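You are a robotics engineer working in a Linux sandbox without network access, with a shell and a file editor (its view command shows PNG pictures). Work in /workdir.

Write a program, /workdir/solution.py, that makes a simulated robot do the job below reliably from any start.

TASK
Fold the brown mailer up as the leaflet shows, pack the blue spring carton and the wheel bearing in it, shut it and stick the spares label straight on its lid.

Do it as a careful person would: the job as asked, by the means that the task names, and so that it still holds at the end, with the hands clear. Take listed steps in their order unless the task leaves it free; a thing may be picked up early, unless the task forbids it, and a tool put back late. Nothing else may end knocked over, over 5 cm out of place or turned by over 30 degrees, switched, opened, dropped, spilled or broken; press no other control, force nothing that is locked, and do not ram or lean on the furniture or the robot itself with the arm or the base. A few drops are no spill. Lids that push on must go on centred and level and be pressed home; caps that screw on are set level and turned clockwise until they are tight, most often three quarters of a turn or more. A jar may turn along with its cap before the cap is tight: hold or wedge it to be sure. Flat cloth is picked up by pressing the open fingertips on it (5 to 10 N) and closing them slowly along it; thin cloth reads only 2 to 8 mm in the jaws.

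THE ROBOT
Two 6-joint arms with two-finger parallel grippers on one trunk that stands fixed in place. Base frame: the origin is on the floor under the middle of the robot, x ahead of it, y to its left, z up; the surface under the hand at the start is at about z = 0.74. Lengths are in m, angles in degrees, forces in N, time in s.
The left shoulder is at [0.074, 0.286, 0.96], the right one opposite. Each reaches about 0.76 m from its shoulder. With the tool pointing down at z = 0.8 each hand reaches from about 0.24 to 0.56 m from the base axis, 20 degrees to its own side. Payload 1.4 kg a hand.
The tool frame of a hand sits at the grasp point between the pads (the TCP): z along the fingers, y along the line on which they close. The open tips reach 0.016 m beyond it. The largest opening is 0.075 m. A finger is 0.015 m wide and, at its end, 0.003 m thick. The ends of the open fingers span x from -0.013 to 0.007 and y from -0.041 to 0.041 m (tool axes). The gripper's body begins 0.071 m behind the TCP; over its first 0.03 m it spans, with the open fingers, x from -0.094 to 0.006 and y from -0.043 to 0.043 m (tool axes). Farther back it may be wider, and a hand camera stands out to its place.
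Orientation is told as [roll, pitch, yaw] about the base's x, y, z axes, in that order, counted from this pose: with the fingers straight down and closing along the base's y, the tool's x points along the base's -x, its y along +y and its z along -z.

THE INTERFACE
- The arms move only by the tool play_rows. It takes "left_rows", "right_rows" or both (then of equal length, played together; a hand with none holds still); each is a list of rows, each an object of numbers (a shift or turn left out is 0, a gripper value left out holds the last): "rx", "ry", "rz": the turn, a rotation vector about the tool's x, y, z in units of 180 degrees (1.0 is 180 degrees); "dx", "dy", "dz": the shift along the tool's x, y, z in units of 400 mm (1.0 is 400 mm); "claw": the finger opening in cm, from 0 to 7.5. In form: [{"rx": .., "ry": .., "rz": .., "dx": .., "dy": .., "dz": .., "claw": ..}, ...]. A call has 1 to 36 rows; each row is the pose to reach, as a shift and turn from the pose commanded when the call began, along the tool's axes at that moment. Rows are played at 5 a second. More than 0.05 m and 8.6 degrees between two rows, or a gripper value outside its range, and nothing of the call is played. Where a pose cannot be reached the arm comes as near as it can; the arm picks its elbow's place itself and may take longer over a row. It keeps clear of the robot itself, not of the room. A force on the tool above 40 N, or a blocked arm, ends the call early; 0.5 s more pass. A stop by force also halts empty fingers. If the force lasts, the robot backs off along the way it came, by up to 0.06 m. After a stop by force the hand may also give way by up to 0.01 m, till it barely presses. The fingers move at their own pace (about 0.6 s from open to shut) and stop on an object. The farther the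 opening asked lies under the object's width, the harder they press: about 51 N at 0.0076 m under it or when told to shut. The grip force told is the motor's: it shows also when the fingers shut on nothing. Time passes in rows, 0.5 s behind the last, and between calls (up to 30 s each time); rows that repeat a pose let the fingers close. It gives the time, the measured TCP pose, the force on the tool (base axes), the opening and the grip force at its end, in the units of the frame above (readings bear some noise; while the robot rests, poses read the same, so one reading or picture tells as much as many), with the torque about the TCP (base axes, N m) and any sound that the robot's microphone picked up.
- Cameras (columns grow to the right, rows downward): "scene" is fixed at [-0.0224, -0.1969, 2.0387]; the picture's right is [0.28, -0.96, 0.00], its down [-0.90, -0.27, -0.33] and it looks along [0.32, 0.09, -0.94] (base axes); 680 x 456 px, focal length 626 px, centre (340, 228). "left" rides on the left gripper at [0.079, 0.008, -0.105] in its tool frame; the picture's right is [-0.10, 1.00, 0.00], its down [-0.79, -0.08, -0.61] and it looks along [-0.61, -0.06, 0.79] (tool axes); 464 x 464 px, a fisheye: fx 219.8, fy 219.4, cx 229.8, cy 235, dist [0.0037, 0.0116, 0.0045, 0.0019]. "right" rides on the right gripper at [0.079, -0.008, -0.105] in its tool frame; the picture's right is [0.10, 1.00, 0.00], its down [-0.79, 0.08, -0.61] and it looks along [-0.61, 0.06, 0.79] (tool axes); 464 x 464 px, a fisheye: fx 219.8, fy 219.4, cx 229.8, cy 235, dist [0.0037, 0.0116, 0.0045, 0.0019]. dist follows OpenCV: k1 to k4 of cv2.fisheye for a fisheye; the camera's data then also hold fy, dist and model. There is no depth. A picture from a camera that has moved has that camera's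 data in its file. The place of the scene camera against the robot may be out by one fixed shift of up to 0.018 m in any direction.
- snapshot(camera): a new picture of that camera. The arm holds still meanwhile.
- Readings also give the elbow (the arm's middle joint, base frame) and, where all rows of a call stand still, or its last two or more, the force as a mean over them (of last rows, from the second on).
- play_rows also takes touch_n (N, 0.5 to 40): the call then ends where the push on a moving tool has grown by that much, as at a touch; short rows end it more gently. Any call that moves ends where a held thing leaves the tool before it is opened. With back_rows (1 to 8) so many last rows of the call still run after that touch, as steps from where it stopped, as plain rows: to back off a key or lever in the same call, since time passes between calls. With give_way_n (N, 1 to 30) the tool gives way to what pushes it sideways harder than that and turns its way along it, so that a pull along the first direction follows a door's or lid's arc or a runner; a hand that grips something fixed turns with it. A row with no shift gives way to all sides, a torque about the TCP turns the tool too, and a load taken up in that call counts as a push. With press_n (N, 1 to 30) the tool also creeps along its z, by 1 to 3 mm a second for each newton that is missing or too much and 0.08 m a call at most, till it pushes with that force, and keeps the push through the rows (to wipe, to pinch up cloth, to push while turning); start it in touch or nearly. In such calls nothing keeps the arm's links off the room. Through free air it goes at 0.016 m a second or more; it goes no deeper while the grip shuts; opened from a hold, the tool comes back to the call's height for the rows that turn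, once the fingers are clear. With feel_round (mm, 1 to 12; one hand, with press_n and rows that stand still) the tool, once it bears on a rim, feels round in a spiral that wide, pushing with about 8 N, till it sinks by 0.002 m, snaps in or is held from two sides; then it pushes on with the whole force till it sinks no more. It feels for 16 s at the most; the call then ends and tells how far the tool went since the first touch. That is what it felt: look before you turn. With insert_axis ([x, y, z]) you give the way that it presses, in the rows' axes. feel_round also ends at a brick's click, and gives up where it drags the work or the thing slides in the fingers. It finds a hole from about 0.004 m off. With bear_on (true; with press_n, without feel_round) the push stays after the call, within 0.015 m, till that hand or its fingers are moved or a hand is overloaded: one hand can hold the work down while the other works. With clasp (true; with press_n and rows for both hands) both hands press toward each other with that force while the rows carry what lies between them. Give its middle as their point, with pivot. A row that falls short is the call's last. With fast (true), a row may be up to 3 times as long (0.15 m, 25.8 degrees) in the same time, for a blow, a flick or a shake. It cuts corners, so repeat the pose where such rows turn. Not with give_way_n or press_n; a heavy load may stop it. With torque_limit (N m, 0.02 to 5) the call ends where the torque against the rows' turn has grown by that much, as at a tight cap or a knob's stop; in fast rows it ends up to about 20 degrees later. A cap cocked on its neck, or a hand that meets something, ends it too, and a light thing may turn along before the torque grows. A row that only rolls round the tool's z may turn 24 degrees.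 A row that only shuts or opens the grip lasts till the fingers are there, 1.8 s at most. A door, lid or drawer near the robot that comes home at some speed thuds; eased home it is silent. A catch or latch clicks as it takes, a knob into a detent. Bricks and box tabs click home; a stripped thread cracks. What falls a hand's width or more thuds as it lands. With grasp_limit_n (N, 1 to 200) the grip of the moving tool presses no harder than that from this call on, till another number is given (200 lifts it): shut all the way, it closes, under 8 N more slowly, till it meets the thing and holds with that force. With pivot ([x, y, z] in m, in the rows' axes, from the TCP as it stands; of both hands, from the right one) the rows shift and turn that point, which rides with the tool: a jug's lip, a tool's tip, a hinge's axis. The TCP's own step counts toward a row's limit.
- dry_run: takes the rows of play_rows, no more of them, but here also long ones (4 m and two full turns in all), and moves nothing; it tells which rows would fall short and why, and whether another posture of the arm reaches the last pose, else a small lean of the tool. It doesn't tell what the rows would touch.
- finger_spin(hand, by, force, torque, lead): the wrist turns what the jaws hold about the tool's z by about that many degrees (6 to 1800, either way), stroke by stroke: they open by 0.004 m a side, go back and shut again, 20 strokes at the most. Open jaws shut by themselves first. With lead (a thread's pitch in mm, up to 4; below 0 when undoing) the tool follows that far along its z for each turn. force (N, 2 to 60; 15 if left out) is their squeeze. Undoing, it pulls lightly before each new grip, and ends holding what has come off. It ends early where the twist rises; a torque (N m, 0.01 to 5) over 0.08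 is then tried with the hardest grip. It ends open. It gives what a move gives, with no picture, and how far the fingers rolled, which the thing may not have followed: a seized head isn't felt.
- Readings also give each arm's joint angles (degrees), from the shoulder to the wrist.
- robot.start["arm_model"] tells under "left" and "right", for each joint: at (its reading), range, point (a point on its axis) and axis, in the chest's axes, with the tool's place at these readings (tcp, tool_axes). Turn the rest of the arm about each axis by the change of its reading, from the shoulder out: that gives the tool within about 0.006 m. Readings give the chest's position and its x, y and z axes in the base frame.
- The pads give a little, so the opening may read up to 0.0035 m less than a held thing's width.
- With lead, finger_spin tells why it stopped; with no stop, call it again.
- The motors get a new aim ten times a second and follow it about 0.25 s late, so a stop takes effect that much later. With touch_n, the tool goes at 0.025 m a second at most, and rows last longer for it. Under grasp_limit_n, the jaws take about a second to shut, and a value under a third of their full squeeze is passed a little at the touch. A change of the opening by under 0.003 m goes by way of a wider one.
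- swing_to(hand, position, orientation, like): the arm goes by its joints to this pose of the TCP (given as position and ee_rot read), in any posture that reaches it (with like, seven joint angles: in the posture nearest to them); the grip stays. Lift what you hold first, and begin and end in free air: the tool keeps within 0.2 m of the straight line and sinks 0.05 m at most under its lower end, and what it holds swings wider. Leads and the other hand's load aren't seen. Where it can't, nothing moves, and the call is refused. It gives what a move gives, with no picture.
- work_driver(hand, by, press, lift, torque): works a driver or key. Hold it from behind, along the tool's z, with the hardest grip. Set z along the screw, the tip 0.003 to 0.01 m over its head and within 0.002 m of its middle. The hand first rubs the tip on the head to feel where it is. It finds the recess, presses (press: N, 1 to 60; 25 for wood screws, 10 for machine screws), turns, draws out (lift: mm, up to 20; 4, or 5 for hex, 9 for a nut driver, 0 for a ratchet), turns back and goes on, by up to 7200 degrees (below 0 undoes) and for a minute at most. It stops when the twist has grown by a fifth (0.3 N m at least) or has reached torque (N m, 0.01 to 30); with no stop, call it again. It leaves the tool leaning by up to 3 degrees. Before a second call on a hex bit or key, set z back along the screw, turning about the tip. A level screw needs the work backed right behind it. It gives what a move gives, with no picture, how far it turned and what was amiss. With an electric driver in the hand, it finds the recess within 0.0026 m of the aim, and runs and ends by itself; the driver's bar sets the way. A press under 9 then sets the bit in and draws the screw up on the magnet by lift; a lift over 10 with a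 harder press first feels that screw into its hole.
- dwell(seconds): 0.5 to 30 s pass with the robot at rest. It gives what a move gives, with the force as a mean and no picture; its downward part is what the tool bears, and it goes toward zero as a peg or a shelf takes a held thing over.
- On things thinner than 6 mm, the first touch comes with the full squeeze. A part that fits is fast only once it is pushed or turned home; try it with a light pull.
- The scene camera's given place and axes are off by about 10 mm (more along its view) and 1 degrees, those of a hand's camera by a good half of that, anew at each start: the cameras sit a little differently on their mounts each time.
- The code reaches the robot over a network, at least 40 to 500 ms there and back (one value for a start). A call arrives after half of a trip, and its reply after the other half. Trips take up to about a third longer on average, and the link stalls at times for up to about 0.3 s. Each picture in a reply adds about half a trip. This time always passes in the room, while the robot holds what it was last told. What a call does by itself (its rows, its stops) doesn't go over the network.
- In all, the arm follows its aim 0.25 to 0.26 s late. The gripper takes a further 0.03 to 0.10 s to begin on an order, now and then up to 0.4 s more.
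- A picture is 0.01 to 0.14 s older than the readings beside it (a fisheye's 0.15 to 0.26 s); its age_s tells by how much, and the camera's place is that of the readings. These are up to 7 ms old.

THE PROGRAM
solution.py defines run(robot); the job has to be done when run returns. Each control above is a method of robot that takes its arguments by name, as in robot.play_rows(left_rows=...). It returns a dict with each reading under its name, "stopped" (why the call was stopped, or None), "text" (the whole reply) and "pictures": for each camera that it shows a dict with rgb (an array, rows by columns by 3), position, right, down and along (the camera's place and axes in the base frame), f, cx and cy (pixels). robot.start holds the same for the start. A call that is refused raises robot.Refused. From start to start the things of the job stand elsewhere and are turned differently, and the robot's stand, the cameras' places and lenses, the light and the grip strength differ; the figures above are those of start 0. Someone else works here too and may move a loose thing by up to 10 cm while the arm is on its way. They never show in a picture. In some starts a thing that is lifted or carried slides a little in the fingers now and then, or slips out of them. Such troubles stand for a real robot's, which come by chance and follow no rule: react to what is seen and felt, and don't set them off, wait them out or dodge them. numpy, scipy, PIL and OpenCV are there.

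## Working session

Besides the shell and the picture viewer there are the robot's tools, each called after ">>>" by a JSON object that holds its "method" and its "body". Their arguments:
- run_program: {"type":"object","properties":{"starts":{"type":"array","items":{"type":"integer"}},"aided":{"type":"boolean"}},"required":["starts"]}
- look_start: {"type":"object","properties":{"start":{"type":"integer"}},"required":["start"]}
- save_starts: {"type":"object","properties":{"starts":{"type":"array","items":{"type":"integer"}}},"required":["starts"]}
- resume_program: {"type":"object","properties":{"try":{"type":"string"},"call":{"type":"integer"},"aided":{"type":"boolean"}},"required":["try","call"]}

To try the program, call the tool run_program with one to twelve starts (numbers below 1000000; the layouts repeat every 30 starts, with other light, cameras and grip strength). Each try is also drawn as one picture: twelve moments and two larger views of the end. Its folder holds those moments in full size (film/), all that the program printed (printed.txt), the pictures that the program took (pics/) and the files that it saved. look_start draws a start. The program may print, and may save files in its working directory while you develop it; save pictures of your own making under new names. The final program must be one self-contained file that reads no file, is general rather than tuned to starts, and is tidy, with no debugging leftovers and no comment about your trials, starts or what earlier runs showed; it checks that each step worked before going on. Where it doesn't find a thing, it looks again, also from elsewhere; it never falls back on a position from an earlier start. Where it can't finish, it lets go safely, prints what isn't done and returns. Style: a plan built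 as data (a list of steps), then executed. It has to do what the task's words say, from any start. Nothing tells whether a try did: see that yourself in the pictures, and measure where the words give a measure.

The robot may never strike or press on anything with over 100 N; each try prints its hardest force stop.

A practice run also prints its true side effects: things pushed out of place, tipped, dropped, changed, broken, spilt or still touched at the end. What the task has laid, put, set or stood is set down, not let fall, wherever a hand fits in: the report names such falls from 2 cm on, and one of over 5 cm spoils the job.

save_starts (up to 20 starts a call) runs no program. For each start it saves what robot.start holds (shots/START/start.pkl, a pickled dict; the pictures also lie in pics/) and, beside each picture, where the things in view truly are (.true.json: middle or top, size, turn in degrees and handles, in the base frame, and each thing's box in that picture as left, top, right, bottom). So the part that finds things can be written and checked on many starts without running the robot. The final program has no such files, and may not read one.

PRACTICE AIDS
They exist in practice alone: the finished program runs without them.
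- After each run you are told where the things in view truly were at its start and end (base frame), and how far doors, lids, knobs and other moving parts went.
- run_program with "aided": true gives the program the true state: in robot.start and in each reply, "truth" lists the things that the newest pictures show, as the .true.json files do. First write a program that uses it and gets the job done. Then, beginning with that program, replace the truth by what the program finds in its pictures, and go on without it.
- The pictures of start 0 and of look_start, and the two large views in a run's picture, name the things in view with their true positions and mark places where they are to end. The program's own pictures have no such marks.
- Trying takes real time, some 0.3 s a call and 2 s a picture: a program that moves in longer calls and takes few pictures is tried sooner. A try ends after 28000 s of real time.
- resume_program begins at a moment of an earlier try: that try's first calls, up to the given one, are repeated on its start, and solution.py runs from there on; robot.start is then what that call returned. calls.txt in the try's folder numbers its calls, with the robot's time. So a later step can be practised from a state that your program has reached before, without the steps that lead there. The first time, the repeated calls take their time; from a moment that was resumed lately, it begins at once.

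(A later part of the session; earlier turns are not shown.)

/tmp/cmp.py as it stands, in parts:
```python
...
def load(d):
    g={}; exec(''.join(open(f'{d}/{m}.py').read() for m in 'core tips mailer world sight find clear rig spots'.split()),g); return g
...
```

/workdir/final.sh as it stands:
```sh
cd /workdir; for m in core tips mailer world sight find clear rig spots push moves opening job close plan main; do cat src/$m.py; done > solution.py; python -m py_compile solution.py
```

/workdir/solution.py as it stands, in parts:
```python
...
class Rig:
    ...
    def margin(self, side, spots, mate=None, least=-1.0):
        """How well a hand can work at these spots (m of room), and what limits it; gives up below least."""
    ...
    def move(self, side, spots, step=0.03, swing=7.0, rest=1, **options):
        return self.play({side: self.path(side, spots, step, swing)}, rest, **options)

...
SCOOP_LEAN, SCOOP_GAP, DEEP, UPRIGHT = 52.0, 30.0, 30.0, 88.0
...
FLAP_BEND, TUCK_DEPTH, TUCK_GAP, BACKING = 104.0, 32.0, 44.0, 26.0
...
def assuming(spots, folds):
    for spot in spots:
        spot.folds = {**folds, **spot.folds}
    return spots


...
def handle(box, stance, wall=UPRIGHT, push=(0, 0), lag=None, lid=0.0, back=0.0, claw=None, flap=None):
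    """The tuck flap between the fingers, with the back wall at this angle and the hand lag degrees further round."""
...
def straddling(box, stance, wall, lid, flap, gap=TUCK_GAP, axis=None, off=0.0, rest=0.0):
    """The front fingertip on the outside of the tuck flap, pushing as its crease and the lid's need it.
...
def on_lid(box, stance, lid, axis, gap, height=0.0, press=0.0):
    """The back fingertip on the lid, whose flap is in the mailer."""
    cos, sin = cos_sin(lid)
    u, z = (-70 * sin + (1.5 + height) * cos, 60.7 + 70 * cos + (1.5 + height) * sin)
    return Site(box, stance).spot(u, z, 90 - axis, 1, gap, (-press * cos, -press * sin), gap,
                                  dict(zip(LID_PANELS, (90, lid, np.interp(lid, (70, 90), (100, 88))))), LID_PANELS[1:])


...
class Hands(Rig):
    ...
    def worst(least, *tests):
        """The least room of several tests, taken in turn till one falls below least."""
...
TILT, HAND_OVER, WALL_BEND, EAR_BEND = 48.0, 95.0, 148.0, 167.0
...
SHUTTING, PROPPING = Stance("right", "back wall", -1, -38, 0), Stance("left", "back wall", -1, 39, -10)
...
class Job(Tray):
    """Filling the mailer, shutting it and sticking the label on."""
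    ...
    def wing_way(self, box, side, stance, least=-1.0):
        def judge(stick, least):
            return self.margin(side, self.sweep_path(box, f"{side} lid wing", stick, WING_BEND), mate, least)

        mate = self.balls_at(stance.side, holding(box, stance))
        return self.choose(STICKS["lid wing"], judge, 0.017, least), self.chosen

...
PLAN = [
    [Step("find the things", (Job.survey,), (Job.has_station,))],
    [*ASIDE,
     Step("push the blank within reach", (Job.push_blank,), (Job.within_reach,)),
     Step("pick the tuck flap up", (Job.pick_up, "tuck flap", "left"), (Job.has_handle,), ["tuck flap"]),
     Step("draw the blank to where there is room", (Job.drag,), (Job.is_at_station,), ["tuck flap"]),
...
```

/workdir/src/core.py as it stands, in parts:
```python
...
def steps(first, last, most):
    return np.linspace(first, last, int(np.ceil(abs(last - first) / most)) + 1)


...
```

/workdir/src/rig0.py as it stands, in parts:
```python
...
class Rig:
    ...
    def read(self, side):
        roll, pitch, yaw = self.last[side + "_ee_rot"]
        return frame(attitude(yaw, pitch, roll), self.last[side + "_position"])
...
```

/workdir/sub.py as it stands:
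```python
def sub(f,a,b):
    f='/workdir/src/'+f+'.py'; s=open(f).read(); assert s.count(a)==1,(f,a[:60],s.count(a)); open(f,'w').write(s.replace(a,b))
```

```bash
cd /workdir; sed -n 166,340p src/moves.py; sed -n 1,69p src/job.py; sed -n 140,290p src/job.py
```

```text
    def prise(self, stance, first, last):
        """Pinch a flat flap's edge against a finger pressed on its crease, and tilt it up a little; tells whether the edge was caught."""
        side, caught = stance.side, False
        self.arrive(side, lambda: self.site(stance).prising(14, first, 74, claw=74))
        site = self.site(stance)
        if self.move(side, [site.prising(0, first, 74), site.prising(0, first, 74, 21)], 0.006, 2.5):
            self.move(side, [site.prising(0, first, 70, 21, 0)], rest=4, grasp_limit_n=16)
            for angle in (8, last):
                if self.gap(side) > 0.04 and self.squeeze(side) > 3:
                    caught = angle == last
                    self.move(side, [site.prising(0, angle, self.gap(side) * 1000, 22.5 - 0.19 * angle)], 0.012, 5, 0)
        self.move(side, [self.shifted(side, 3, 0, 74), self.shifted(side, 3, 12), self.shifted(side, 10, 30)], 0.015, 4)
        self.world.loosen_box(0.004, 1.5)
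        self.expect({stance.name: max(5.0 * caught, self.world.fold(stance.name))}, 4)
        return caught

    def scoop(self, stance):
        """Slide the lower finger under a prised flap's edge, shut, and turn the flap up."""
        side = stance.side
        self.arrive(side, lambda: self.site(stance).scooping(-14, 14))
        self.move(side, [self.site(stance).scooping(-8, 4.5)], 0.004, 2.5)
        self.look(side)
        site, radius = self.site(stance), LENGTH[stance.name] - 11
        self.move(side, [site.scooping(8, 4, 1), site.scooping(14, 4.5, 1)], 0.004, 2.5)
        self.move(side, [site.spot(radius * 0.83, radius * 0.6, SCOOP_LEAN, claw=0)], rest=4, grasp_limit_n=200)
        if self.holds_card(side):
            self.move(side, [site.on(a, radius, 4) for a in steps(LOWEST, 72, 10)], 0.015)
            self.expect({stance.name: 30}, 8)
        self.move(side, [site.on(42, radius, 1), site.on(42, radius, claw=36), site.on(42, 75)], 0.015)
        self.world.loosen_box(0.008, 2.5)

    def grasp(self, stance):
        """Take a raised flap deep between the fingers."""
        side = stance.side
        self.arrive(side, lambda: self.site(stance).on(max(LOWEST, self.world.fold(stance.name)), 74, claw=SCOOP_GAP, folds={}))
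        site, angle = self.site(stance), max(LOWEST, self.world.fold(stance.name))
        self.move(side, [site.on(angle, 70, folds={}), site.on(angle, folds={})], 0.012)
        self.move(side, [site.on(angle, claw=0)], rest=4, grasp_limit_n=200)
        if not self.holds_card(side):
            raise Fail(f"the {side} hand missed the {stance.name}")
        self.holder, self.held_box = stance, site.box
        return site, angle

    def bend(self, site, first, last, press=4.0):
        return self.move(site.stance.side, [site.on(a, press=press) for a in steps(first, last, 10)], 0.015, rest=2)

    def release(self, site, angle):
        self.move(site.stance.side, [site.on(angle, DEEP + 2, claw=36), site.on(angle, 76)], 0.012)
        self.holder = None

    def handle_now(self, stance, lowest, back=0.0, claw=None):
        """The spot that takes the tuck flap where it stands on the lid, the fingers being turned up at least so far."""
        wall, lid, flap = map(self.world.fold, ("back wall", "lid", "tuck flap"))
        return handle(self.world.box(), stance, wall, lag=max(flap, lowest - wall - lid), lid=lid, back=back, claw=claw, flap=flap)

    def seize(self, stance, lowest):
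        """Take the tuck flap on the lifted lid."""
        side = stance.side
        self.arrive(side, lambda: self.handle_now(stance, lowest, 55, 50))
        self.move(side, [self.handle_now(stance, lowest, 45), self.handle_now(stance, lowest)], 0.012)
        self.move(side, [self.handle_now(stance, lowest, claw=0)], rest=4, grasp_limit_n=200)
        if not self.holds_card(side):
            self.expect({"tuck flap": 33}, 12)
            raise Fail(f"the {side} hand missed the tuck flap")
        self.holder, self.held_box = stance, self.world.box()

    def take_handle(self, stance):
        """Take the tuck flap and hold the back wall upright by it."""
        self.seize(stance, 105)
        first = self.handle_now(stance, 105)
        first.force = -5 * UP
        self.move(stance.side, [first], rest=1)
        self.world.loosen_box(0.006, 1.5)

    def take_wall(self, stance):
        """Take the mailer by a finished side wall."""
        side = stance.side
        self.arrive(side, lambda: astride(self.world.box(), stance, 58, claw=40))
        box = self.world.box()
        self.move(side, [astride(box, stance, 50), astride(box, stance)], 0.012)
        self.move(side, [astride(box, stance, claw=0)], rest=7, grasp_limit_n=20)
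        if not self.holds_wall(side):
            raise Fail(f"the {side} hand missed the side wall")
        self.holder, self.held_box = stance, box
        self.world.loosen_box(0.002, 1)

    def hold(self, stance):
        """See to it that the mailer is held down by this hand and panel."""
        if self.holder and self.holder[:2] != stance[:2]:
            self.let_go()
        if not self.holder:
            self.park(other(stance.side))
            {"tuck flap": self.take_handle, "front wall": self.grasp}.get(stance.name, self.take_wall)(stance)
            self.steady()

    def steady(self):
        """Press the held mailer down, see where it has come to lie, and bring its wall upright there."""
        self.hold_down()
        self.find_mailer()
        slid = carry(inverse(self.held_box), self.world.box()[:3, 3])[1]
        if abs(slid) > 0.002 and self.holder.name == "tuck flap":
            self.held_box = self.held_box @ frame(None, (0, slid, 0))
            self.hold_down()

    def hold_down(self, press=6.0, wall=UPRIGHT):
        self.move(self.holder.side, [holding(self.held_box, self.holder, press, wall)], 0.012, 5, 2)
        if self.holder.name == "tuck flap":
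            self.expect({"back wall": wall - 3, "lid": 3, "tuck flap": self.holder.lag}, 3)
        if press:
            self.check_hold()

    def check_hold(self):
        if self.gap(self.holder.side) < 0.001:
            raise Fail("the mailer has slipped from the fingers")

    def let_go(self):
        if not self.holder:
            return
        side, stance = self.holder.side, self.holder
        self.hold_down(0)
        if stance.name == "front wall":
            self.release(Site(self.held_box, stance), UPRIGHT)
        elif stance.name != "tuck flap":
            self.move(side, [astride(self.held_box, stance, 2, claw=36), astride(self.held_box, stance, 58)], 0.012)
        else:
            self.move(side, [handle(self.held_box, stance, claw=56, back=3), handle(self.held_box, stance, back=55)], 0.012)
            self.expect({"back wall": 84, "lid": 2}, 4)
            self.expect({"tuck flap": stance.lag - 7}, 8)
            self.world.loosen_box(0.006, 2)
        self.holder = None
        self.world.loosen_box(0.002, 1)

    def back_off(self, side):
        """Open a hand that holds the mailer, draw it out of whatever it is in, and park it."""
        if not self.is_parked(side):
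            if self.gap(side) > 0.001 and self.squeeze(side) > 2:
                self.insist(side, [self.shifted(side), self.shifted(side, claw=min(self.gap(side) * 1000 + 25, 74))], 0.012, rest=3)
            self.insist(side, [self.shifted(side, 8, 45)], 0.015, grasp_limit_n=200)
            self.park(side)

    def shift_box(self, goal):
        """The holding hand slides the mailer to another place."""
        motion = goal @ inverse(self.world.box())
        if np.greater(apart(goal, self.world.box()), (0.008, 3)).any():
            start, self.held_box = self.held_box, motion @ self.held_box
            way = [raised(blend(start, self.held_box, s), 2) for s in np.linspace(0, 1, 5)]
            self.move(self.holder.side, [holding(b, self.holder) for b in way + [self.held_box]], 0.015, 5)
            self.world.put_box(*goal[:2, 3], heading(goal), 0.007, 3)
            self.steady()

    def sweep_path(self, box, name, stick, last, folds=None):
        return [sweeping(self.world, box, name, stick, a, 26 * (a == 0), folds=folds) for a in steps(0, last, 42)]

    def sweep(self, side, name, stick, last, push, seconds=0):
        """Push an ear or a wing round with the shut fingers, far enough and long enough for it to stay square."""
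        def spot(angle, off=0.0, force=0.0):
            return sweeping(self.world, self.world.box(), name, stick, angle, off, force)

        self.arrive(side, lambda: spot(self.world.fold(name), 26))
        first = self.world.fold(name)
        self.move(side, [spot(first, 16), spot(first, 2)], 0.012)
        self.move(side, [spot(a, 0, push) for a in steps(first, 120, 12)], 0.012, 5, 0)
        self.move(side, [spot(a, 0, push) for a in steps(120, last, 12)[1:]], 0.012, 5, 0 if seconds else 12)
        if seconds:
            self.trace(side, [spot(last, 0, push)] * 3)
            self.dwell(seconds)
        self.move(side, [spot(a) for a in steps(last, 80, 14)] + [spot(80, 8)], 0.02, rest=0)
        self.move(side, [self.shifted(side, 30, 25)], 0.02)
        self.expect({name: settled(last) + 0.4 * seconds}, 5)
        self.world.loosen_box(0.003, 1.5)
        self.inspect(side, name)


# ----------------------------------------------------------- folding the tray

SIDE_PLACES = {"right": [(x, y, yaw) for y in (0.16, 0.18, 0.13, 0.2) for x in (0.42, 0.4, 0.44) for yaw in (-90, -84, -97)],
               "left": [(x, y, yaw) for y in (0.04, 0.07, 0.01, 0.1) for x in (0.42, 0.44, 0.4) for yaw in (-88, -82, -95)]}
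HOLDS = {"right": Stance("left", "tuck flap", -1, 30, 35, 45), "left": Stance("right", "right outer wall", -1, -38, -20)}
FRONT_HOLDS = [Stance("left", "front wall", -1, pitch, along) for along in (-55, -35) for pitch in (-35, -25, -45)]
PRISING_TILTS = (-4.3, -5.8, -3.0, -7.0)
TILT_SPINS = (0, 14, 26)
BACK_WAYS = [(Stance("left", "tuck flap", 1, pitch, along), slant) for along in (-30, -15, 0) for pitch in (-38, -33)
             for slant in ((0, -32, 40), (10, -36, 40))]
TILT, HAND_OVER, WALL_BEND, EAR_BEND = 48.0, 95.0, 148.0, 167.0


def arc_lag(wall):
    return float(np.interp(wall, (0, 40, HAND_OVER, WALL_BEND), (LOWEST, 20, 4, 0)))


class Tray(Opening):
    """Standing the four walls up and locking them."""

    def stands(self, name, least):
        return self.world.fold(name) >= least

    def pick_up(self, name, *sides):
        """Raise a flat flap far enough for the fingers to take it."""
        tilts = cycle(PRISING_TILTS)
        tilt = next(tilts)
        for attempt in range(6):
            stance = need(self.pick_up_way(self.world.box(), name, sides), f"no hand can get at the {name}")
            self.park(other(stance.side))
            if self.stands(name, 7.5):
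                self.scoop(stance)
            elif not self.prise(stance, tilt, min(17 + 2 * attempt, 22)):
                tilt = next(tilts)
            self.inspect(stance.side, name)
            if self.stands(name, RAISED):
                return

    def drag(self):
        """Draw the blank to its station by the tuck flap."""
        stance, path = need(self.drag_way(self.world.box(), self.station), "the tuck flap is out of reach")
        self.park("right")
        site, _ = self.grasp(stance)
        there = Site(self.station, stance)
        self.move("left", [Site(raised(p, 3), stance).on(50) for p in (site.box, *path)] + [there.on(80), there.on(45)], 0.015, 5)
        self.world.put_box(*self.station[:2, 3], heading(self.station), 0.008, 3)
        self.release(there, 45)
        self.expect({stance.name: 38}, 4)
        self.find_mailer("left")

    def front_way(self, box, least=0.002):
        def judge(stance, least):
            return self.margin(stance.side, Site(box, stance).bend_path(LOWEST, WALL_BEND), None, least)

        return self.choose(self.stances("front wall", (-25, -15, -32), (0, 30, -30)), judge, 0.018, least)

    def front_margin(self, box, least):
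        """The room for what is left to do on the front wall, with the mailer at this place."""
        room = (1.0, "")
        if not self.stands("front wall", 82):
            self.front_way(box, least)
            room = self.chosen
        if not self.stands("front wall", RAISED):
            self.pick_up_way(box, "front wall", SIDES, 0.015, least)
            room = min(room, self.chosen)
        return room

    def side_margin(self, side, box, least):
        """The room for the work on one side, with the mailer at this place."""
        stance, ears = HOLDS[side], {f"{side} front ear": 88, f"{side} back ear": 88}
        state = {"back wall": UPRIGHT, "lid": 0, "tuck flap": 45}
        mate = self.balls_at(stance.side, holding(box, stance))
        return self.worst(
            least, lambda: self.fits([box]), lambda: self.margin(stance.side, [holding(box, stance, 6)], None, least),
            lambda: max(self.tilt_margin(side, box, spin, least) for spin in TILT_SPINS),
            lambda: self.margin(side, self.sweep_path(box, f"{side} back ear", STICKS["back ear"][0], EAR_BEND, state), mate, least),
            lambda: self.margin(side, self.sweep_path(box, f"{side} front ear", STICKS["front ear"][0], EAR_BEND, state), None, least),
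            lambda: self.margin(side, assuming(Roll(box, side).outline(), {**state, **ears}), mate, least))

    def tilt_margin(self, side, box, spin, least):
        box = box @ frame(turn(UP, -SIGN[side] * spin))
        spots = assuming([holding(tipped(box, side, TILT), HOLDS[side])], {f"{side} outer wall": TILT})
        return min(self.fits([box]), self.margin(HOLDS[side].side, spots, None, least))

    def front_hold(self, goal):
        """How the left hand can take the front wall, slide the mailer to the goal and hold it there."""
        def judge(stance, least):
            spots = [Site(box, stance).on(UPRIGHT, 74, claw=SCOOP_GAP), holding(box, stance, 6), holding(blend(box, goal, 0.5), stance)]
            return self.margin("left", spots + [holding(goal, stance, 9)], None, least)

        box = self.world.box()
        return need(self.choose(FRONT_HOLDS, judge, 0.008, -0.004), "the left hand can't get at the front wall")

    def present(self, side):
        """Slide the mailer to where the hands can work on one of its sides."""
        goal = need(self.choose([placed(*p) for p in SIDE_PLACES[side]], lambda box, least: self.side_margin(side, box, least), 0.0105, 0),
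                    f"there is no room to fold the {side} side")
        self.hold(self.front_hold(goal) if side == "right" else HOLDS[side])
        self.shift_box(goal)
        self.places[side] = goal

    def fold_ear(self, side, end):
        if (side, end) == ("right", "front"):
            self.hold(self.front_hold(self.world.box()))
            self.hold_down(9)
        else:
            self.hold(HOLDS[side])
        self.sweep(side, f"{side} {end} ear", STICKS[f"{end} ear"][0], EAR_BEND, 1.4)

    def crease_side(self, side):
        """Tip the mailer over onto a side flap, which then stays raised enough for a finger."""
        self.hold(HOLDS[side])
        self.park(side)
        stance, box = self.holder, self.held_box
        spin = self.choose(TILT_SPINS, lambda spin, least: self.tilt_margin(side, box, spin, least), 0.012, -1)
        turned = box @ frame(turn(UP, -SIGN[side] * spin))
        spots = [holding(box, stance), holding(turned, stance)] + [holding(tipped(turned, side, a), stance) for a in steps(0, TILT, 10)]
        for spot in spots[2:]:
            spot.force = -2.5 * UP
        self.move(stance.side, spots, 0.02, rest=6)
        self.move(stance.side, spots[::-1], 0.02, rest=0)
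        self.expect({f"{side} outer wall": settled(TILT - 5)}, 6)
        self.world.loosen_box(0.005, 2)
        self.steady()

    def roll_side(self, side):
        """Stand a side wall up, roll it over the ears and pinch it till its tabs catch in the floor."""
        self.hold(HOLDS[side])
        self.hold_down(7, 86)
        curled = self.curl(side) > 45
        roll = self.straddle_side(side) if curled else self.lift_side(side)
        self.insist(side, roll.down(1 if curled else 3), 0.01, 4, rest=1)
        for _ in range(3):
            if self.pinch_side(side, roll):
                break
        self.insist(side, roll.leaving(), 0.015, rest=0, grasp_limit_n=200)
        self.expect(dict(zip(roll.names, (*ROLLED, 90, 90))), 2)
        self.inspect(side, roll.names[0])

    def curl(self, side):
        return self.world.fold(f"{side} wall top") + self.world.fold(f"{side} inner wall")

    def is_rolled(self, side):
        return self.stands(f"{side} outer wall", 80) and self.curl(side) > 160

    def lift_side(self, side):
        """Push a straight side flap upright from below, then bend its upper half over with the upper finger."""
        name, self.clicks = f"{side} outer wall", 0
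        self.arrive(side, lambda: Roll(self.world.box(), side).under(self.world.fold(name), self.world.fold(name), 152, 0))
        roll, flap = Roll(self.world.box(), side), self.world.fold(name)
        if flap < 10:
            raise Fail(f"the {name} lies too flat")
        low = max(flap - 9, 4)
        self.move(side, [roll.under(low, flap, 142, 0), roll.under(low, flap, 118, 0), roll.under(flap + 10, flap)], 0.012)
        self.move(side, [roll.under(a, flap) for a in steps(flap + 10, 70, 12)], 0.012)
        self.move(side, roll.opening(), 0.012, rest=2)
        self.hold_down(7, 91)
        self.insist(side, roll.over(), 0.01, rest=1)
        return roll

    def straddle_side(self, side):
        """Take a side flap that has sprung open again between the open fingers, and push it upright."""
        name = f"{side} outer wall"
        self.arrive(side, lambda: Roll(self.world.box(), side).behind(self.world.fold(name), 55))
        roll = Roll(self.world.box(), side)
        self.hold_down(7, 91)
        self.insist(side, [roll.behind(a) for a in steps(self.world.fold(name), 80, 12)] + roll.over()[-1:], 0.01, rest=1)
        return roll

    def pinch_side(self, side, roll):
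        """Pinch a rolled wall flat, then push it down in a lighter grip, so that its tabs catch; tells whether it went flat."""
        rise = np.clip(PINCH_HEIGHT - 1000 * (carry(self.tool(side), (0.004, 0, TIP))[2] - TABLE), -2, 8)
        self.insist(side, roll.shutting(rise)[:-1], 0.01, grasp_limit_n=45)
        self.insist(side, roll.shutting(rise)[-1:], 0.01, rest=9)
        if not self.holds_wall(side):
            return False
        width, slack, pushes = 1000 * self.gap(side), -0.2, 0
        self.insist(side, [roll.seating(rise, None, (3, -7))], 0.006, rest=2)
        self.insist(side, [roll.seating(rise, width + 4.5, (3, -7))], rest=3, grasp_limit_n=12)
        for _ in range(7):
            if self.clicks >= 2 or pushes == 3:
                break
            self.insist(side, [roll.seating(rise, width + 4.5)], 0.01, rest=2)
            self.insist(side, [roll.seating(rise, width + slack)], rest=7)
            loose, tight = 1000 * self.gap(side) > width + 1.0, self.squeeze(side) > 18
            slack += 0.3 * (tight - loose)
            if not loose and not tight:
                pushes += 1
                self.insist(side, [roll.seating(rise, None, (1.5, -10 - 0.5 * self.squeeze(side)))], 0.005, rest=3)
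        self.insist(side, [roll.seating(rise, 17, (0, -3))], 0.01, rest=4)
        return True

    def latch_side(self, side):
        """Press on top of a rolled wall till both its tabs have clicked home; while they don't, pinch it anew."""
        for attempt in range(4):
            if attempt:
                self.inspect(side, f"{side} outer wall")
                self.roll_side(side)
            if self.clicks < 2 and self.is_rolled(side):
                self.press_wall(side)
            if self.clicks >= 2:
                self.finished.add(side)
                self.expect({**dict(zip(side_panels(side), (*ROLLED, 90, 90))), "front wall": 87}, 0.7)
                self.world.locked.update(side_panels(side), ["front wall"])
                return
        raise Fail("no click was heard")

    def press_wall(self, side):
        self.hold(HOLDS[side])
        roll = Roll(self.world.box(), side)
        if apart(self.tool(side), roll.topping(20).pose)[0] > 0.06:
            self.arrive(side, lambda: Roll(self.world.box(), side).topping(30))
            roll = Roll(self.world.box(), side)
        self.move(side, [roll.topping(20), roll.topping(12)], 0.02, rest=3)
        for press in (7, 10):
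            if self.clicks < 2:
                self.move(side, [roll.topping(0), roll.topping(0, press)], 0.005, rest=3)
        self.move(side, [roll.topping(0), roll.topping(30)], 0.015)
```

```bash
cd /workdir; sed -n 222,240p src/core.py; awk 'length>140{print FILENAME": "FNR": "$0}' src/{core,tips,mailer,world,sight,find,clear,rig,spots,push,moves,opening,job,close,plan}.py; grep -n '#' solution.py | cut -c1-170; grep -c 'onto(' solution.py
```

```text
    def rays(self, pixels):
        """Unit rays, in the camera's own frame."""
        xy = (np.asarray(pixels, float) - self.centre) / self.f
        r = np.linalg.norm(xy, axis=-1, keepdims=True) + 1e-12
        if self.dist is None:
            angle = np.arctan(r)
        else:
            angle = np.minimum(r, 1.6)
            for _ in range(8):
                angle -= 0.8 * (self.bend(angle) - np.minimum(r, 1.6))
        return np.concatenate([xy / r * np.sin(angle), np.cos(angle)], -1)

    def onto(self, pixels, height):
        rays = self.rays(pixels) @ self.pose[:3, :3].T
        return self.pose[:3, 3] + rays * ((height - self.pose[2, 3]) / rays[..., 2:])
src/opening.py: 150:             return next((tick for tick, row in zip(ticks, rises) if (row < -contrast).sum() > 10 + (row >= -contrast).sum()), ticks[-1]) + 0.012
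src/job.py: 130:         self.move("left", [handle(box, stance, a, (0, -1.5), np.interp(a, (86, WALL_BEND), (20, 0))) for a in steps(WALL_BEND, 86, 6)], 0.02)
src/close.py: 38:             return self.worst(least, lambda: self.margin(stance.side, spots, None, least), lambda: self.wing_way(box, side, stance, least)[1])
src/close.py: 41:         shutting = assuming([straddling(box, SHUTTING, *state) for state in ((86, 2, 52, 56, 100, 18), (89, 27, 80, 56, 100), (90, 38, 88), (90, 70, 110))]
src/close.py: 121:         return [handle(box, stance, UPRIGHT, (0, -6), lag, np.interp(lag, (40, FLAP_BEND), (0, -14))) for lag in steps(stance.lag, FLAP_BEND, 8)]
22:# ---------------------------------------------------------------- geometry
104:# -------------------------------------------------------------- kinematics
195:# ----------------------------------------------------------------- cameras
239:# Outlines of the two open fingertips in the left hand's picture, in pixels from each tip's end.
290:# -------------------------------------------------------------- the mailer
402:# --------------------------------------------------- what is known, and how well
566:# ------------------------------------------------- following the mailer's edges
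733:# ------------------------------------------------------- finding things in a picture
758:# Each part is a convex patch with the colour (1), without it (-1) or unknown (0); around them the colour is absent.
824:# ------------------------------------------------------------ room for the arms
889:# ---------------------------------------------------------- moving the hands
899:# How far an arm may be swung out to wait, and how far it then reaches; the left one has the room's wall beside it.
1154:# ------------------------------------------------------ where the fingers go
1447:# ------------------------------------------------ pushing the flat blank into place
1624:# ------------------------------------------------------------- working the card
1960:# ------------------------------------------- finding the things and making room
1962:# Where each thing is searched for at first: the middle of a region and how far it reaches in x and y.
2293:# ----------------------------------------------------------- folding the tray
2583:# ---------------------------------------------- packing, shutting and labelling
2952:# -------------------------------------------------------------------- the plan
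2976:# Each stage is a list of steps. After a mishap its steps are gone through again, and those whose check holds are skipped.
1
```

```bash
cd /workdir; cat > /tmp/e.py <<'EOF'
from sub import sub
sub('core','''

    def onto(self, pixels, height):
        rays = self.rays(pixels) @ self.pose[:3, :3].T
        return self.pose[:3, 3] + rays * ((height - self.pose[2, 3]) / rays[..., 2:])''','')
sub('opening','''            return next((tick for tick, row in zip(ticks, rises) if (row < -contrast).sum() > 10 + (row >= -contrast).sum()), ticks[-1]) + 0.012
''','''            drops = (tick for tick, row in zip(ticks, rises) if (row < -contrast).sum() > 10 + (row >= -contrast).sum())
            return next(drops, ticks[-1]) + 0.012
''')
sub('job','''        self.move("left", [handle(box, stance, a, (0, -1.5), np.interp(a, (86, WALL_BEND), (20, 0))) for a in steps(WALL_BEND, 86, 6)], 0.02)
''','''        way_back = [handle(box, stance, a, (0, -1.5), np.interp(a, (86, WALL_BEND), (20, 0))) for a in steps(WALL_BEND, 86, 6)]
        self.move("left", way_back, 0.02)
''')
sub('close','''            return self.worst(least, lambda: self.margin(stance.side, spots, None, least), lambda: self.wing_way(box, side, stance, least)[1])
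''','''            return self.worst(least, lambda: self.margin(stance.side, spots, None, least),
                              lambda: self.wing_way(box, side, stance, least)[1])
''')
sub('close','''        shutting = assuming([straddling(box, SHUTTING, *state) for state in ((86, 2, 52, 56, 100, 18), (89, 27, 80, 56, 100), (90, 38, 88), (90, 70, 110))]
                            + [on_lid(box, SHUTTING, 90, 90, 66, 0, 8)], wings)
''','''        states = ((86, 2, 52, 56, 100, 18), (89, 27, 80, 56, 100), (90, 38, 88), (90, 70, 110))
        shutting = assuming([straddling(box, SHUTTING, *state) for state in states] + [on_lid(box, SHUTTING, 90, 90, 66, 0, 8)], wings)
''')
sub('close','''        return [handle(box, stance, UPRIGHT, (0, -6), lag, np.interp(lag, (40, FLAP_BEND), (0, -14))) for lag in steps(stance.lag, FLAP_BEND, 8)]
''','''        lags = steps(stance.lag, FLAP_BEND, 8)
        return [handle(box, stance, UPRIGHT, (0, -6), lag, np.interp(lag, (40, FLAP_BEND), (0, -14))) for lag in lags]
''')
s=open('src/core.py').read()
open('src/core.py','w').write('''"""Folds the brown mailer, packs the spring carton and the wheel bearing in it, shuts it and labels it.

The job is listed in PLAN, at the end. One filter (World) follows the mailer's place, its folds and the arms' errors
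in the pictures; the hands' moves are given against the mailer and checked for room before they are played.
"""

'''+s)
EOF
PYTHONPATH=. python /tmp/e.py; sh final.sh; python unused.py; python - <<'EOF'
import pickle,importlib.util
sp=importlib.util.spec_from_file_location('s','/workdir/solution.py'); m=importlib.util.module_from_spec(sp); sp.loader.exec_module(m)
class Rb: pass
rb=Rb(); rb.start=pickle.load(open('/workdir/runs/075_start367/log.pkl','rb')); j=m.Job(rb); print(j.parks['left'][:3,3], j.parks['right'][:3,3])
EOF
rm -rf old/src_076; cp -r src old/src_076; cp solution.py old/final_076.py
```

```text
def run 3051
undefined set()
3052 lines; longest 139 0
[0.13352838 0.50816294 0.96      ] [ 0.3290928  -0.50004827  0.96      ]
```

>>> {"method": "run_program", "body": {"starts": [400,401,402,403,404,405,406,407,408,409,410,411]}}

```text
start 400: the program ran to its end; ended at 1114 s after 528 calls; force stops 0; side effects: none; picture: runs/076_start400/film.png
truly, at the start (base frame, m): brown mailer middle [0.473, -0.122, 0.741], turned -42.0 degrees; blue spring carton middle [0.386, 0.209, 0.749], turned 115.0 degrees; brown mailer inside top [0.476, -0.119, 0.743], turned -42.0 degrees; wheel bearing middle [0.476, 0.273, 0.748], turned -79.0 degrees; spares label middle [0.556, -0.419, 0.815], turned -81.0 degrees; brown mailer front wall middle [0.416, -0.186, 0.741], turned to 0.0 degrees (shut 90.0, open 0.0); brown mailer left front ear middle [0.331, -0.109, 0.741], turned to -0.0 degrees (shut 90.0, open 0.0); brown mailer left outer wall middle [0.382, -0.04, 0.741], turned to -0.0 degrees (shut 90.0, open 0.0); brown mailer left wall top middle [0.358, -0.018, 0.741], turned to 0.0 degrees (shut 90.0, open 0.0); brown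 mailer right front ear middle [0.502, -0.262, 0.741], turned to -0.0 degrees (shut 90.0, open 0.0); brown mailer left inner wall middle [0.334, 0.003, 0.741], turned to 0.0 degrees (shut 90.0, open 0.0); brown mailer back wall middle [0.531, -0.058, 0.741], turned to -0.0 degrees (shut 90.0, open 0.0); brown mailer left back ear middle [0.445, 0.017, 0.741], turned to 0.0 degrees (shut 90.0, open 0.0); brown mailer right outer wall middle [0.565, -0.205, 0.741], turned to -0.0 degrees (shut 90.0, open 0.0); brown mailer right wall top middle [0.589, -0.227, 0.741], turned to 0.0 degrees (shut 90.0, open 0.0); brown mailer right back ear middle [0.615, -0.136, 0.741], turned to 0.0 degrees (shut 90.0, open 0.0)
truly, at the end (base frame, m): brown mailer middle [0.437, 0.023, 0.741], turned -82.0 degrees; spares label middle [0.443, 0.009, 0.8], turned -84.0 degrees; label feeder middle [0.593, -0.413, 0.777], turned -81.0 degrees; brown mailer left wall top middle [0.425, 0.112, 0.801], turned to 81.8 degrees (shut 90.0, open 0.0); brown mailer left outer wall middle [0.425, 0.116, 0.771], turned to 89.6 degrees (shut 90.0, open 0.0); brown mailer left inner wall middle [0.426, 0.109, 0.772], turned to 97.5 degrees (shut 90.0, open 0.0); brown mailer left back ear middle [0.456, 0.116, 0.769], turned to 89.5 degrees (shut 90.0, open 0.0); brown mailer left lid wing middle [0.427, 0.101, 0.777], turned to 99.8 degrees (shut 90.0, open 0.0)
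truly, parts that move: brown mailer front wall turns from 90 (shut) to 0 (open) degrees: 0 at the start, 0 to 144.5 on the way, 86.6 at the end; brown mailer left front ear turns from 90 (shut) to 0 (open) degrees: -0 at the start, -18.4 to 171.3 on the way, 89.5 at the end; brown mailer left outer wall turns from 90 (shut) to 0 (open) degrees: -0 at the start, -0.1 to 90.5 on the way, 89.6 at the end; brown mailer left wall top turns from 90 (shut) to 0 (open) degrees: 0 at the start, 0 to 98.5 on the way, 81.8 at the end; brown mailer right front ear turns from 90 (shut) to 0 (open) degrees: -0 at the start, -18.4 to 166.1 on the way, 89.5 at the end; brown mailer left inner wall turns from 90 (shut) to 0 (open) degrees: 0 at the start, 0 to 109.9 on the way, 97.5 at the end; brown mailer back wall turns from 90 (shut) to 0 (open) degrees: -0 at the start, -0.1 to 138.4 on the way, 91.3 at the end; brown mailer left back ear turns from 90 (shut) to 0 (open) degrees: 0 at the start, -5.6 to 171.8 on the way, 89.5 at the end
find the things
get the carton out of the way
get the bearing out of the way
push the blank within reach
pick the tuck flap up
draw the blank to where there is room
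pick the front wall up
stand the front wall up
stand the back wall up
Trouble while trying to stand the back wall up: there is no room to raise the back wall
push the blank within reach
draw the blank to where there is room
stand the back wall up
bring the right side within reach
fold the right front ear in
fold the right back ear in
crease the right side
Trouble while trying to crease the right side: the mailer has moved in the fingers
bring the right side within reach
crease the right side
roll the right wall over the ears
click the right wall's tabs home
bring the left side within reach
fold the left front ear in
fold the left back ear in
crease the left side
roll the left wall over the ears
click the left wall's tabs home
bring the mailer to where it can be shut
pack the carton
pack the bearing
see that both lie in the mailer
fold the lid's left wing in
bend the tuck flap
fold the lid's right wing in
shut the lid
take the label
lay the label on the lid
press the label down
see that the label sits straight
The mailer is packed, shut and labelled.

start 401: the program ran to its end; ended at 1027 s after 489 calls; force stops 0; side effects: none; picture: runs/076_start401/film.png
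truly, at the start (base frame, m): brown mailer middle [0.516, 0.01, 0.741], turned 33.0 degrees; blue spring carton middle [0.588, 0.413, 0.749], turned -65.0 degrees; brown mailer inside top [0.514, 0.014, 0.743], turned 33.0 degrees; wheel bearing middle [0.397, 0.394, 0.748], turned -160.0 degrees; spares label middle [0.518, -0.235, 0.815], turned -58.0 degrees; brown mailer tuck flap middle [0.379, 0.221, 0.741], turned to -0.0 degrees (shut 90.0, open 0.0); brown mailer lid middle [0.423, 0.153, 0.741], turned to -0.0 degrees (shut 90.0, open 0.0); brown mailer left lid wing middle [0.336, 0.098, 0.741], turned to 0.0 degrees (shut 90.0, open 0.0); brown mailer right lid wing middle [0.51, 0.211, 0.741], turned to 0.0 degrees (shut 90.0, open 0.0); brown mailer back wall middle [0.469, 0.083, 0.741], turned to -0.0 degrees (shut 90.0, open 0.0); brown mailer left back ear middle [0.374, 0.019, 0.741], turned to 0.0 degrees (shut 90.0, open 0.0); brown mailer right back ear middle [0.566, 0.144, 0.741], turned to 0.0 degrees (shut 90.0, open 0.0); brown mailer left outer wall middle [0.413, -0.057, 0.741], turned to -0.0 degrees (shut 90.0, open 0.0); brown mailer left wall top middle [0.385, -0.075, 0.741], turned to 0.0 degrees (shut 90.0, open 0.0); brown mailer left inner wall middle [0.358, -0.092, 0.741], turned to 0.0 degrees (shut 90.0, open 0.0); brown mailer right outer wall middle [0.619, 0.077, 0.741], turned to -0.0 degrees (shut 90.0, open 0.0)
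truly, at the end (base frame, m): brown mailer middle [0.42, 0.021, 0.741], turned -84.0 degrees; spares label middle [0.423, 0.004, 0.8], turned -85.0 degrees; label feeder middle [0.55, -0.215, 0.777], turned -58.0 degrees; brown mailer left wall top middle [0.411, 0.11, 0.801], turned to 82.0 degrees (shut 90.0, open 0.0); brown mailer left outer wall middle [0.411, 0.114, 0.771], turned to 89.6 degrees (shut 90.0, open 0.0); brown mailer left inner wall middle [0.411, 0.107, 0.772], turned to 97.2 degrees (shut 90.0, open 0.0); brown mailer left lid wing middle [0.412, 0.099, 0.777], turned to 99.3 degrees (shut 90.0, open 0.0)
truly, parts that move: brown mailer tuck flap turns from 90 (shut) to 0 (open) degrees: -0 at the start, -0 to 115.9 on the way, 88.4 at the end; brown mailer lid turns from 90 (shut) to 0 (open) degrees: -0 at the start, -1.9 to 91.1 on the way, 91.1 at the end; brown mailer left lid wing turns from 90 (shut) to 0 (open) degrees: 0 at the start, 0 to 165.6 on the way, 99.3 at the end; brown mailer right lid wing turns from 90 (shut) to 0 (open) degrees: 0 at the start, 0 to 169.1 on the way, 101.4 at the end; brown mailer back wall turns from 90 (shut) to 0 (open) degrees: -0 at the start, -0.1 to 137.4 on the way, 91.3 at the end; brown mailer left back ear turns from 90 (shut) to 0 (open) degrees: 0 at the start, -4 to 171.9 on the way, 89.5 at the end; brown mailer right back ear turns from 90 (shut) to 0 (open) degrees: 0 at the start, -1.1 to 172 on the way, 89.5 at the end; brown mailer left outer wall turns from 90 (shut) to 0 (open) degrees: -0 at the start, -0 to 90.6 on the way, 89.6 at the end
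find the things
get the carton out of the way
get the bearing out of the way
push the blank within reach
pick the tuck flap up
draw the blank to where there is room
pick the front wall up
stand the front wall up
stand the back wall up
bring the right side within reach
fold the right front ear in
fold the right back ear in
crease the right side
roll the right wall over the ears
click the right wall's tabs home
bring the left side within reach
fold the left front ear in
fold the left back ear in
crease the left side
roll the left wall over the ears
click the left wall's tabs home
bring the mailer to where it can be shut
pack the carton
pack the bearing
see that both lie in the mailer
fold the lid's left wing in
bend the tuck flap
fold the lid's right wing in
shut the lid
take the label
lay the label on the lid
press the label down
see that the label sits straight
The mailer is packed, shut and labelled.

start 402: the program ran to its end; ended at 1111 s after 495 calls; force stops 0; side effects: none; picture: runs/076_start402/film.png
truly, at the start (base frame, m): brown mailer middle [0.381, 0.05, 0.741], turned -73.0 degrees; blue spring carton middle [0.537, 0.291, 0.749], turned -148.0 degrees; brown mailer inside top [0.385, 0.051, 0.743], turned -73.0 degrees; wheel bearing middle [0.517, 0.412, 0.748], turned 125.0 degrees; spares label middle [0.581, -0.242, 0.815], turned -82.0 degrees; brown mailer right front ear middle [0.334, -0.084, 0.741], turned to -0.0 degrees (shut 90.0, open 0.0); brown mailer right outer wall middle [0.417, -0.067, 0.741], turned to -0.0 degrees (shut 90.0, open 0.0); brown mailer right wall top middle [0.427, -0.099, 0.741], turned to 0.0 degrees (shut 90.0, open 0.0); brown mailer front wall middle [0.299, 0.025, 0.741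], turned to 0.0 degrees (shut 90.0, open 0.0); brown mailer right inner wall middle [0.436, -0.13, 0.741], turned to 0.0 degrees (shut 90.0, open 0.0); brown mailer right back ear middle [0.496, -0.035, 0.741], turned to 0.0 degrees (shut 90.0, open 0.0); brown mailer left inner wall middle [0.326, 0.23, 0.741], turned to 0.0 degrees (shut 90.0, open 0.0); brown mailer left wall top middle [0.336, 0.199, 0.741], turned to 0.0 degrees (shut 90.0, open 0.0); brown mailer left outer wall middle [0.345, 0.168, 0.741], turned to -0.0 degrees (shut 90.0, open 0.0); brown mailer back wall middle [0.464, 0.075, 0.741], turned to -0.0 degrees (shut 90.0, open 0.0); brown mailer left front ear middle [0.267, 0.136, 0.741], turned to -0.0 degrees (shut 90.0, open 0.0)
truly, at the end (base frame, m): brown mailer middle [0.44, 0.029, 0.741], turned -85.0 degrees; spares label middle [0.444, 0.01, 0.8], turned -85.0 degrees; brown mailer left wall top middle [0.432, 0.119, 0.801], turned to 81.6 degrees (shut 90.0, open 0.0); brown mailer left outer wall middle [0.432, 0.123, 0.771], turned to 89.6 degrees (shut 90.0, open 0.0); label feeder middle [0.619, -0.236, 0.777], turned -82.0 degrees; brown mailer left inner wall middle [0.432, 0.116, 0.772], turned to 97.6 degrees (shut 90.0, open 0.0); brown mailer left back ear middle [0.463, 0.122, 0.769], turned to 89.5 degrees (shut 90.0, open 0.0); brown mailer left lid wing middle [0.433, 0.108, 0.777], turned to 97.5 degrees (shut 90.0, open 0.0)
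truly, parts that move: brown mailer right front ear turns from 90 (shut) to 0 (open) degrees: -0 at the start, -20.4 to 167.8 on the way, 89.5 at the end; brown mailer right outer wall turns from 90 (shut) to 0 (open) degrees: -0 at the start, -0 to 90.6 on the way, 89.6 at the end; brown mailer right wall top turns from 90 (shut) to 0 (open) degrees: 0 at the start, 0 to 98.4 on the way, 81.9 at the end; brown mailer front wall turns from 90 (shut) to 0 (open) degrees: 0 at the start, 0 to 145.3 on the way, 86 at the end; brown mailer right inner wall turns from 90 (shut) to 0 (open) degrees: 0 at the start, 0 to 110.7 on the way, 97.3 at the end; brown mailer right back ear turns from 90 (shut) to 0 (open) degrees: 0 at the start, -1.2 to 171.5 on the way, 89.5 at the end; brown mailer left inner wall turns from 90 (shut) to 0 (open) degrees: 0 at the start, 0 to 111.7 on the way, 97.6 at the end; brown mailer left wall top turns from 90 (shut) to 0 (open) degrees: 0 at the start, -0.1 to 97.9 on the way, 81.6 at the end
find the things
get the carton out of the way
get the bearing out of the way
push the blank within reach
pick the tuck flap up
draw the blank to where there is room
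pick the front wall up
stand the front wall up
stand the back wall up
bring the right side within reach
fold the right front ear in
fold the right back ear in
crease the right side
roll the right wall over the ears
click the right wall's tabs home
bring the left side within reach
fold the left front ear in
fold the left back ear in
crease the left side
roll the left wall over the ears
click the left wall's tabs home
bring the mailer to where it can be shut
pack the carton
pack the bearing
see that both lie in the mailer
fold the lid's left wing in
bend the tuck flap
fold the lid's right wing in
shut the lid
take the label
lay the label on the lid
press the label down
see that the label sits straight
The mailer is packed, shut and labelled.

start 403: the program ran to its end; ended at 1117 s after 514 calls; force stops 0; side effects: none; picture: runs/076_start403/film.png
truly, at the start (base frame, m): brown mailer middle [0.319, -0.082, 0.741], turned -116.0 degrees; blue spring carton middle [0.434, 0.166, 0.749], turned -123.0 degrees; brown mailer inside top [0.322, -0.083, 0.743], turned -116.0 degrees; wheel bearing middle [0.299, 0.234, 0.748], turned -103.0 degrees; spares label middle [0.384, -0.402, 0.815], turned -92.0 degrees; brown mailer right back ear middle [0.343, -0.222, 0.741], turned to 0.0 degrees (shut 90.0, open 0.0); brown mailer left front ear middle [0.294, 0.059, 0.741], turned to -0.0 degrees (shut 90.0, open 0.0); brown mailer right outer wall middle [0.264, -0.192, 0.741], turned to -0.0 degrees (shut 90.0, open 0.0); brown mailer right wall top middle [0.249, -0.221, 0.741], turned to 0.0 degrees (shut 90.0, open 0.0); brown mailer left inner wall middle [0.402, 0.087, 0.741], turned to 0.0 degrees (shut 90.0, open 0.0); brown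 mailer right lid wing middle [0.426, -0.251, 0.741], turned to 0.0 degrees (shut 90.0, open 0.0); brown mailer left wall top middle [0.388, 0.058, 0.741], turned to 0.0 degrees (shut 90.0, open 0.0); brown mailer right inner wall middle [0.235, -0.25, 0.741], turned to 0.0 degrees (shut 90.0, open 0.0); brown mailer left outer wall middle [0.373, 0.028, 0.741], turned to -0.0 degrees (shut 90.0, open 0.0); brown mailer back wall middle [0.396, -0.12, 0.741], turned to -0.0 degrees (shut 90.0, open 0.0); brown mailer lid middle [0.471, -0.158, 0.741], turned to -0.0 degrees (shut 90.0, open 0.0)
truly, at the end (base frame, m): brown mailer middle [0.433, 0.033, 0.741], turned -80.0 degrees; spares label middle [0.434, 0.014, 0.8], turned -80.0 degrees; label feeder middle [0.422, -0.403, 0.777], turned -92.0 degrees; brown mailer left wall top middle [0.418, 0.122, 0.801], turned to 81.6 degrees (shut 90.0, open 0.0); brown mailer left outer wall middle [0.417, 0.125, 0.771], turned to 89.6 degrees (shut 90.0, open 0.0); brown mailer left inner wall middle [0.419, 0.118, 0.772], turned to 97.6 degrees (shut 90.0, open 0.0); brown mailer left back ear middle [0.449, 0.127, 0.769], turned to 89.5 degrees (shut 90.0, open 0.0); brown mailer left lid wing middle [0.42, 0.11, 0.777], turned to 100.5 degrees (shut 90.0, open 0.0)
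truly, parts that move: brown mailer right back ear turns from 90 (shut) to 0 (open) degrees: 0 at the start, -1.2 to 171.9 on the way, 89.5 at the end; brown mailer left front ear turns from 90 (shut) to 0 (open) degrees: -0 at the start, -19.8 to 172 on the way, 89.5 at the end; brown mailer right outer wall turns from 90 (shut) to 0 (open) degrees: -0 at the start, -0 to 90.6 on the way, 89.6 at the end; brown mailer right wall top turns from 90 (shut) to 0 (open) degrees: 0 at the start, 0 to 98.4 on the way, 81.8 at the end; brown mailer left inner wall turns from 90 (shut) to 0 (open) degrees: 0 at the start, 0 to 111.6 on the way, 97.6 at the end; brown mailer right lid wing turns from 90 (shut) to 0 (open) degrees: 0 at the start, 0 to 167.9 on the way, 98.8 at the end; brown mailer left wall top turns from 90 (shut) to 0 (open) degrees: 0 at the start, 0 to 98.5 on the way, 81.6 at the end; brown mailer right inner wall turns from 90 (shut) to 0 (open) degrees: 0 at the start, 0 to 109.1 on the way, 97.4 at the end
find the things
get the carton out of the way
get the bearing out of the way
push the blank within reach
pick the tuck flap up
draw the blank to where there is room
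pick the front wall up
stand the front wall up
stand the back wall up
Trouble while trying to stand the back wall up: there is no room to raise the back wall
draw the blank to where there is room
stand the back wall up
bring the right side within reach
fold the right front ear in
fold the right back ear in
crease the right side
roll the right wall over the ears
click the right wall's tabs home
bring the left side within reach
fold the left front ear in
fold the left back ear in
crease the left side
roll the left wall over the ears
click the left wall's tabs home
bring the mailer to where it can be shut
pack the carton
pack the bearing
see that both lie in the mailer
fold the lid's left wing in
bend the tuck flap
fold the lid's right wing in
shut the lid
take the label
lay the label on the lid
press the label down
see that the label sits straight
The mailer is packed, shut and labelled.

start 404: the program ran to its end; ended at 1161 s after 520 calls; force stops 0; side effects: none; picture: runs/076_start404/film.png
truly, at the start (base frame, m): brown mailer middle [0.488, 0.017, 0.741], turned 119.0 degrees; blue spring carton middle [0.307, 0.464, 0.749], turned -5.0 degrees; brown mailer inside top [0.484, 0.015, 0.743], turned 119.0 degrees; wheel bearing middle [0.454, 0.263, 0.748], turned -157.0 degrees; spares label middle [0.346, -0.347, 0.815], turned -118.0 degrees; brown mailer lid middle [0.339, -0.066, 0.741], turned to -0.0 degrees (shut 90.0, open 0.0); brown mailer tuck flap middle [0.268, -0.105, 0.741], turned to -0.0 degrees (shut 90.0, open 0.0); brown mailer right inner wall middle [0.397, 0.181, 0.741], turned to 0.0 degrees (shut 90.0, open 0.0); brown mailer left lid wing middle [0.388, -0.157, 0.741], turned to 0.0 degrees (shut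 90.0, open 0.0); brown mailer back wall middle [0.412, -0.025, 0.741], turned to -0.0 degrees (shut 90.0, open 0.0); brown mailer right lid wing middle [0.288, 0.025, 0.741], turned to 0.0 degrees (shut 90.0, open 0.0); brown mailer right wall top middle [0.413, 0.153, 0.741], turned to 0.0 degrees (shut 90.0, open 0.0); brown mailer right outer wall middle [0.429, 0.124, 0.741], turned to -0.0 degrees (shut 90.0, open 0.0); brown mailer left back ear middle [0.469, -0.125, 0.741], turned to 0.0 degrees (shut 90.0, open 0.0); brown mailer right back ear middle [0.358, 0.076, 0.741], turned to 0.0 degrees (shut 90.0, open 0.0); brown mailer right front ear middle [0.507, 0.158, 0.741], turned to -0.0 degrees (shut 90.0, open 0.0)
truly, at the end (base frame, m): brown mailer inside top [0.43, 0.019, 0.743], turned -83.0 degrees; spares label middle [0.422, 0.005, 0.8], turned -84.0 degrees; label feeder middle [0.38, -0.365, 0.777], turned -119.0 degrees; brown mailer left wall top middle [0.416, 0.108, 0.801], turned to 82.6 degrees (shut 90.0, open 0.0); brown mailer left outer wall middle [0.416, 0.111, 0.771], turned to 89.6 degrees (shut 90.0, open 0.0); brown mailer left inner wall middle [0.416, 0.104, 0.772], turned to 96.6 degrees (shut 90.0, open 0.0); brown mailer left lid wing middle [0.418, 0.097, 0.777], turned to 98.5 degrees (shut 90.0, open 0.0)
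truly, parts that move: brown mailer lid turns from 90 (shut) to 0 (open) degrees: -0 at the start, -1.7 to 91.1 on the way, 91.1 at the end; brown mailer tuck flap turns from 90 (shut) to 0 (open) degrees: -0 at the start, -0 to 116.1 on the way, 88.4 at the end; brown mailer right inner wall turns from 90 (shut) to 0 (open) degrees: 0 at the start, 0 to 110.1 on the way, 97.5 at the end; brown mailer left lid wing turns from 90 (shut) to 0 (open) degrees: 0 at the start, -0.1 to 164.4 on the way, 98.5 at the end; brown mailer back wall turns from 90 (shut) to 0 (open) degrees: -0 at the start, -0.1 to 138 on the way, 91.3 at the end; brown mailer right lid wing turns from 90 (shut) to 0 (open) degrees: 0 at the start, 0 to 167.5 on the way, 99.6 at the end; brown mailer right wall top turns from 90 (shut) to 0 (open) degrees: 0 at the start, -0.1 to 98.4 on the way, 81.8 at the end; brown mailer right outer wall turns from 90 (shut) to 0 (open) degrees: -0 at the start, -0 to 90.5 on the way, 89.6 at the end
find the things
get the carton out of the way
get the bearing out of the way
push the blank within reach
pick the tuck flap up
draw the blank to where there is room
pick the front wall up
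stand the front wall up
stand the back wall up
Trouble while trying to stand the back wall up: there is no room to raise the back wall
draw the blank to where there is room
stand the back wall up
bring the right side within reach
fold the right front ear in
fold the right back ear in
crease the right side
roll the right wall over the ears
click the right wall's tabs home
bring the left side within reach
fold the left front ear in
fold the left back ear in
crease the left side
roll the left wall over the ears
click the left wall's tabs home
bring the mailer to where it can be shut
pack the carton
pack the bearing
see that both lie in the mailer
fold the lid's left wing in
bend the tuck flap
fold the lid's right wing in
shut the lid
take the label
lay the label on the lid
press the label down
see that the label sits straight
The mailer is packed, shut and labelled.

start 405: the program ran to its end; ended at 1034 s after 494 calls; force stops 0; side effects: none; picture: runs/076_start405/film.png
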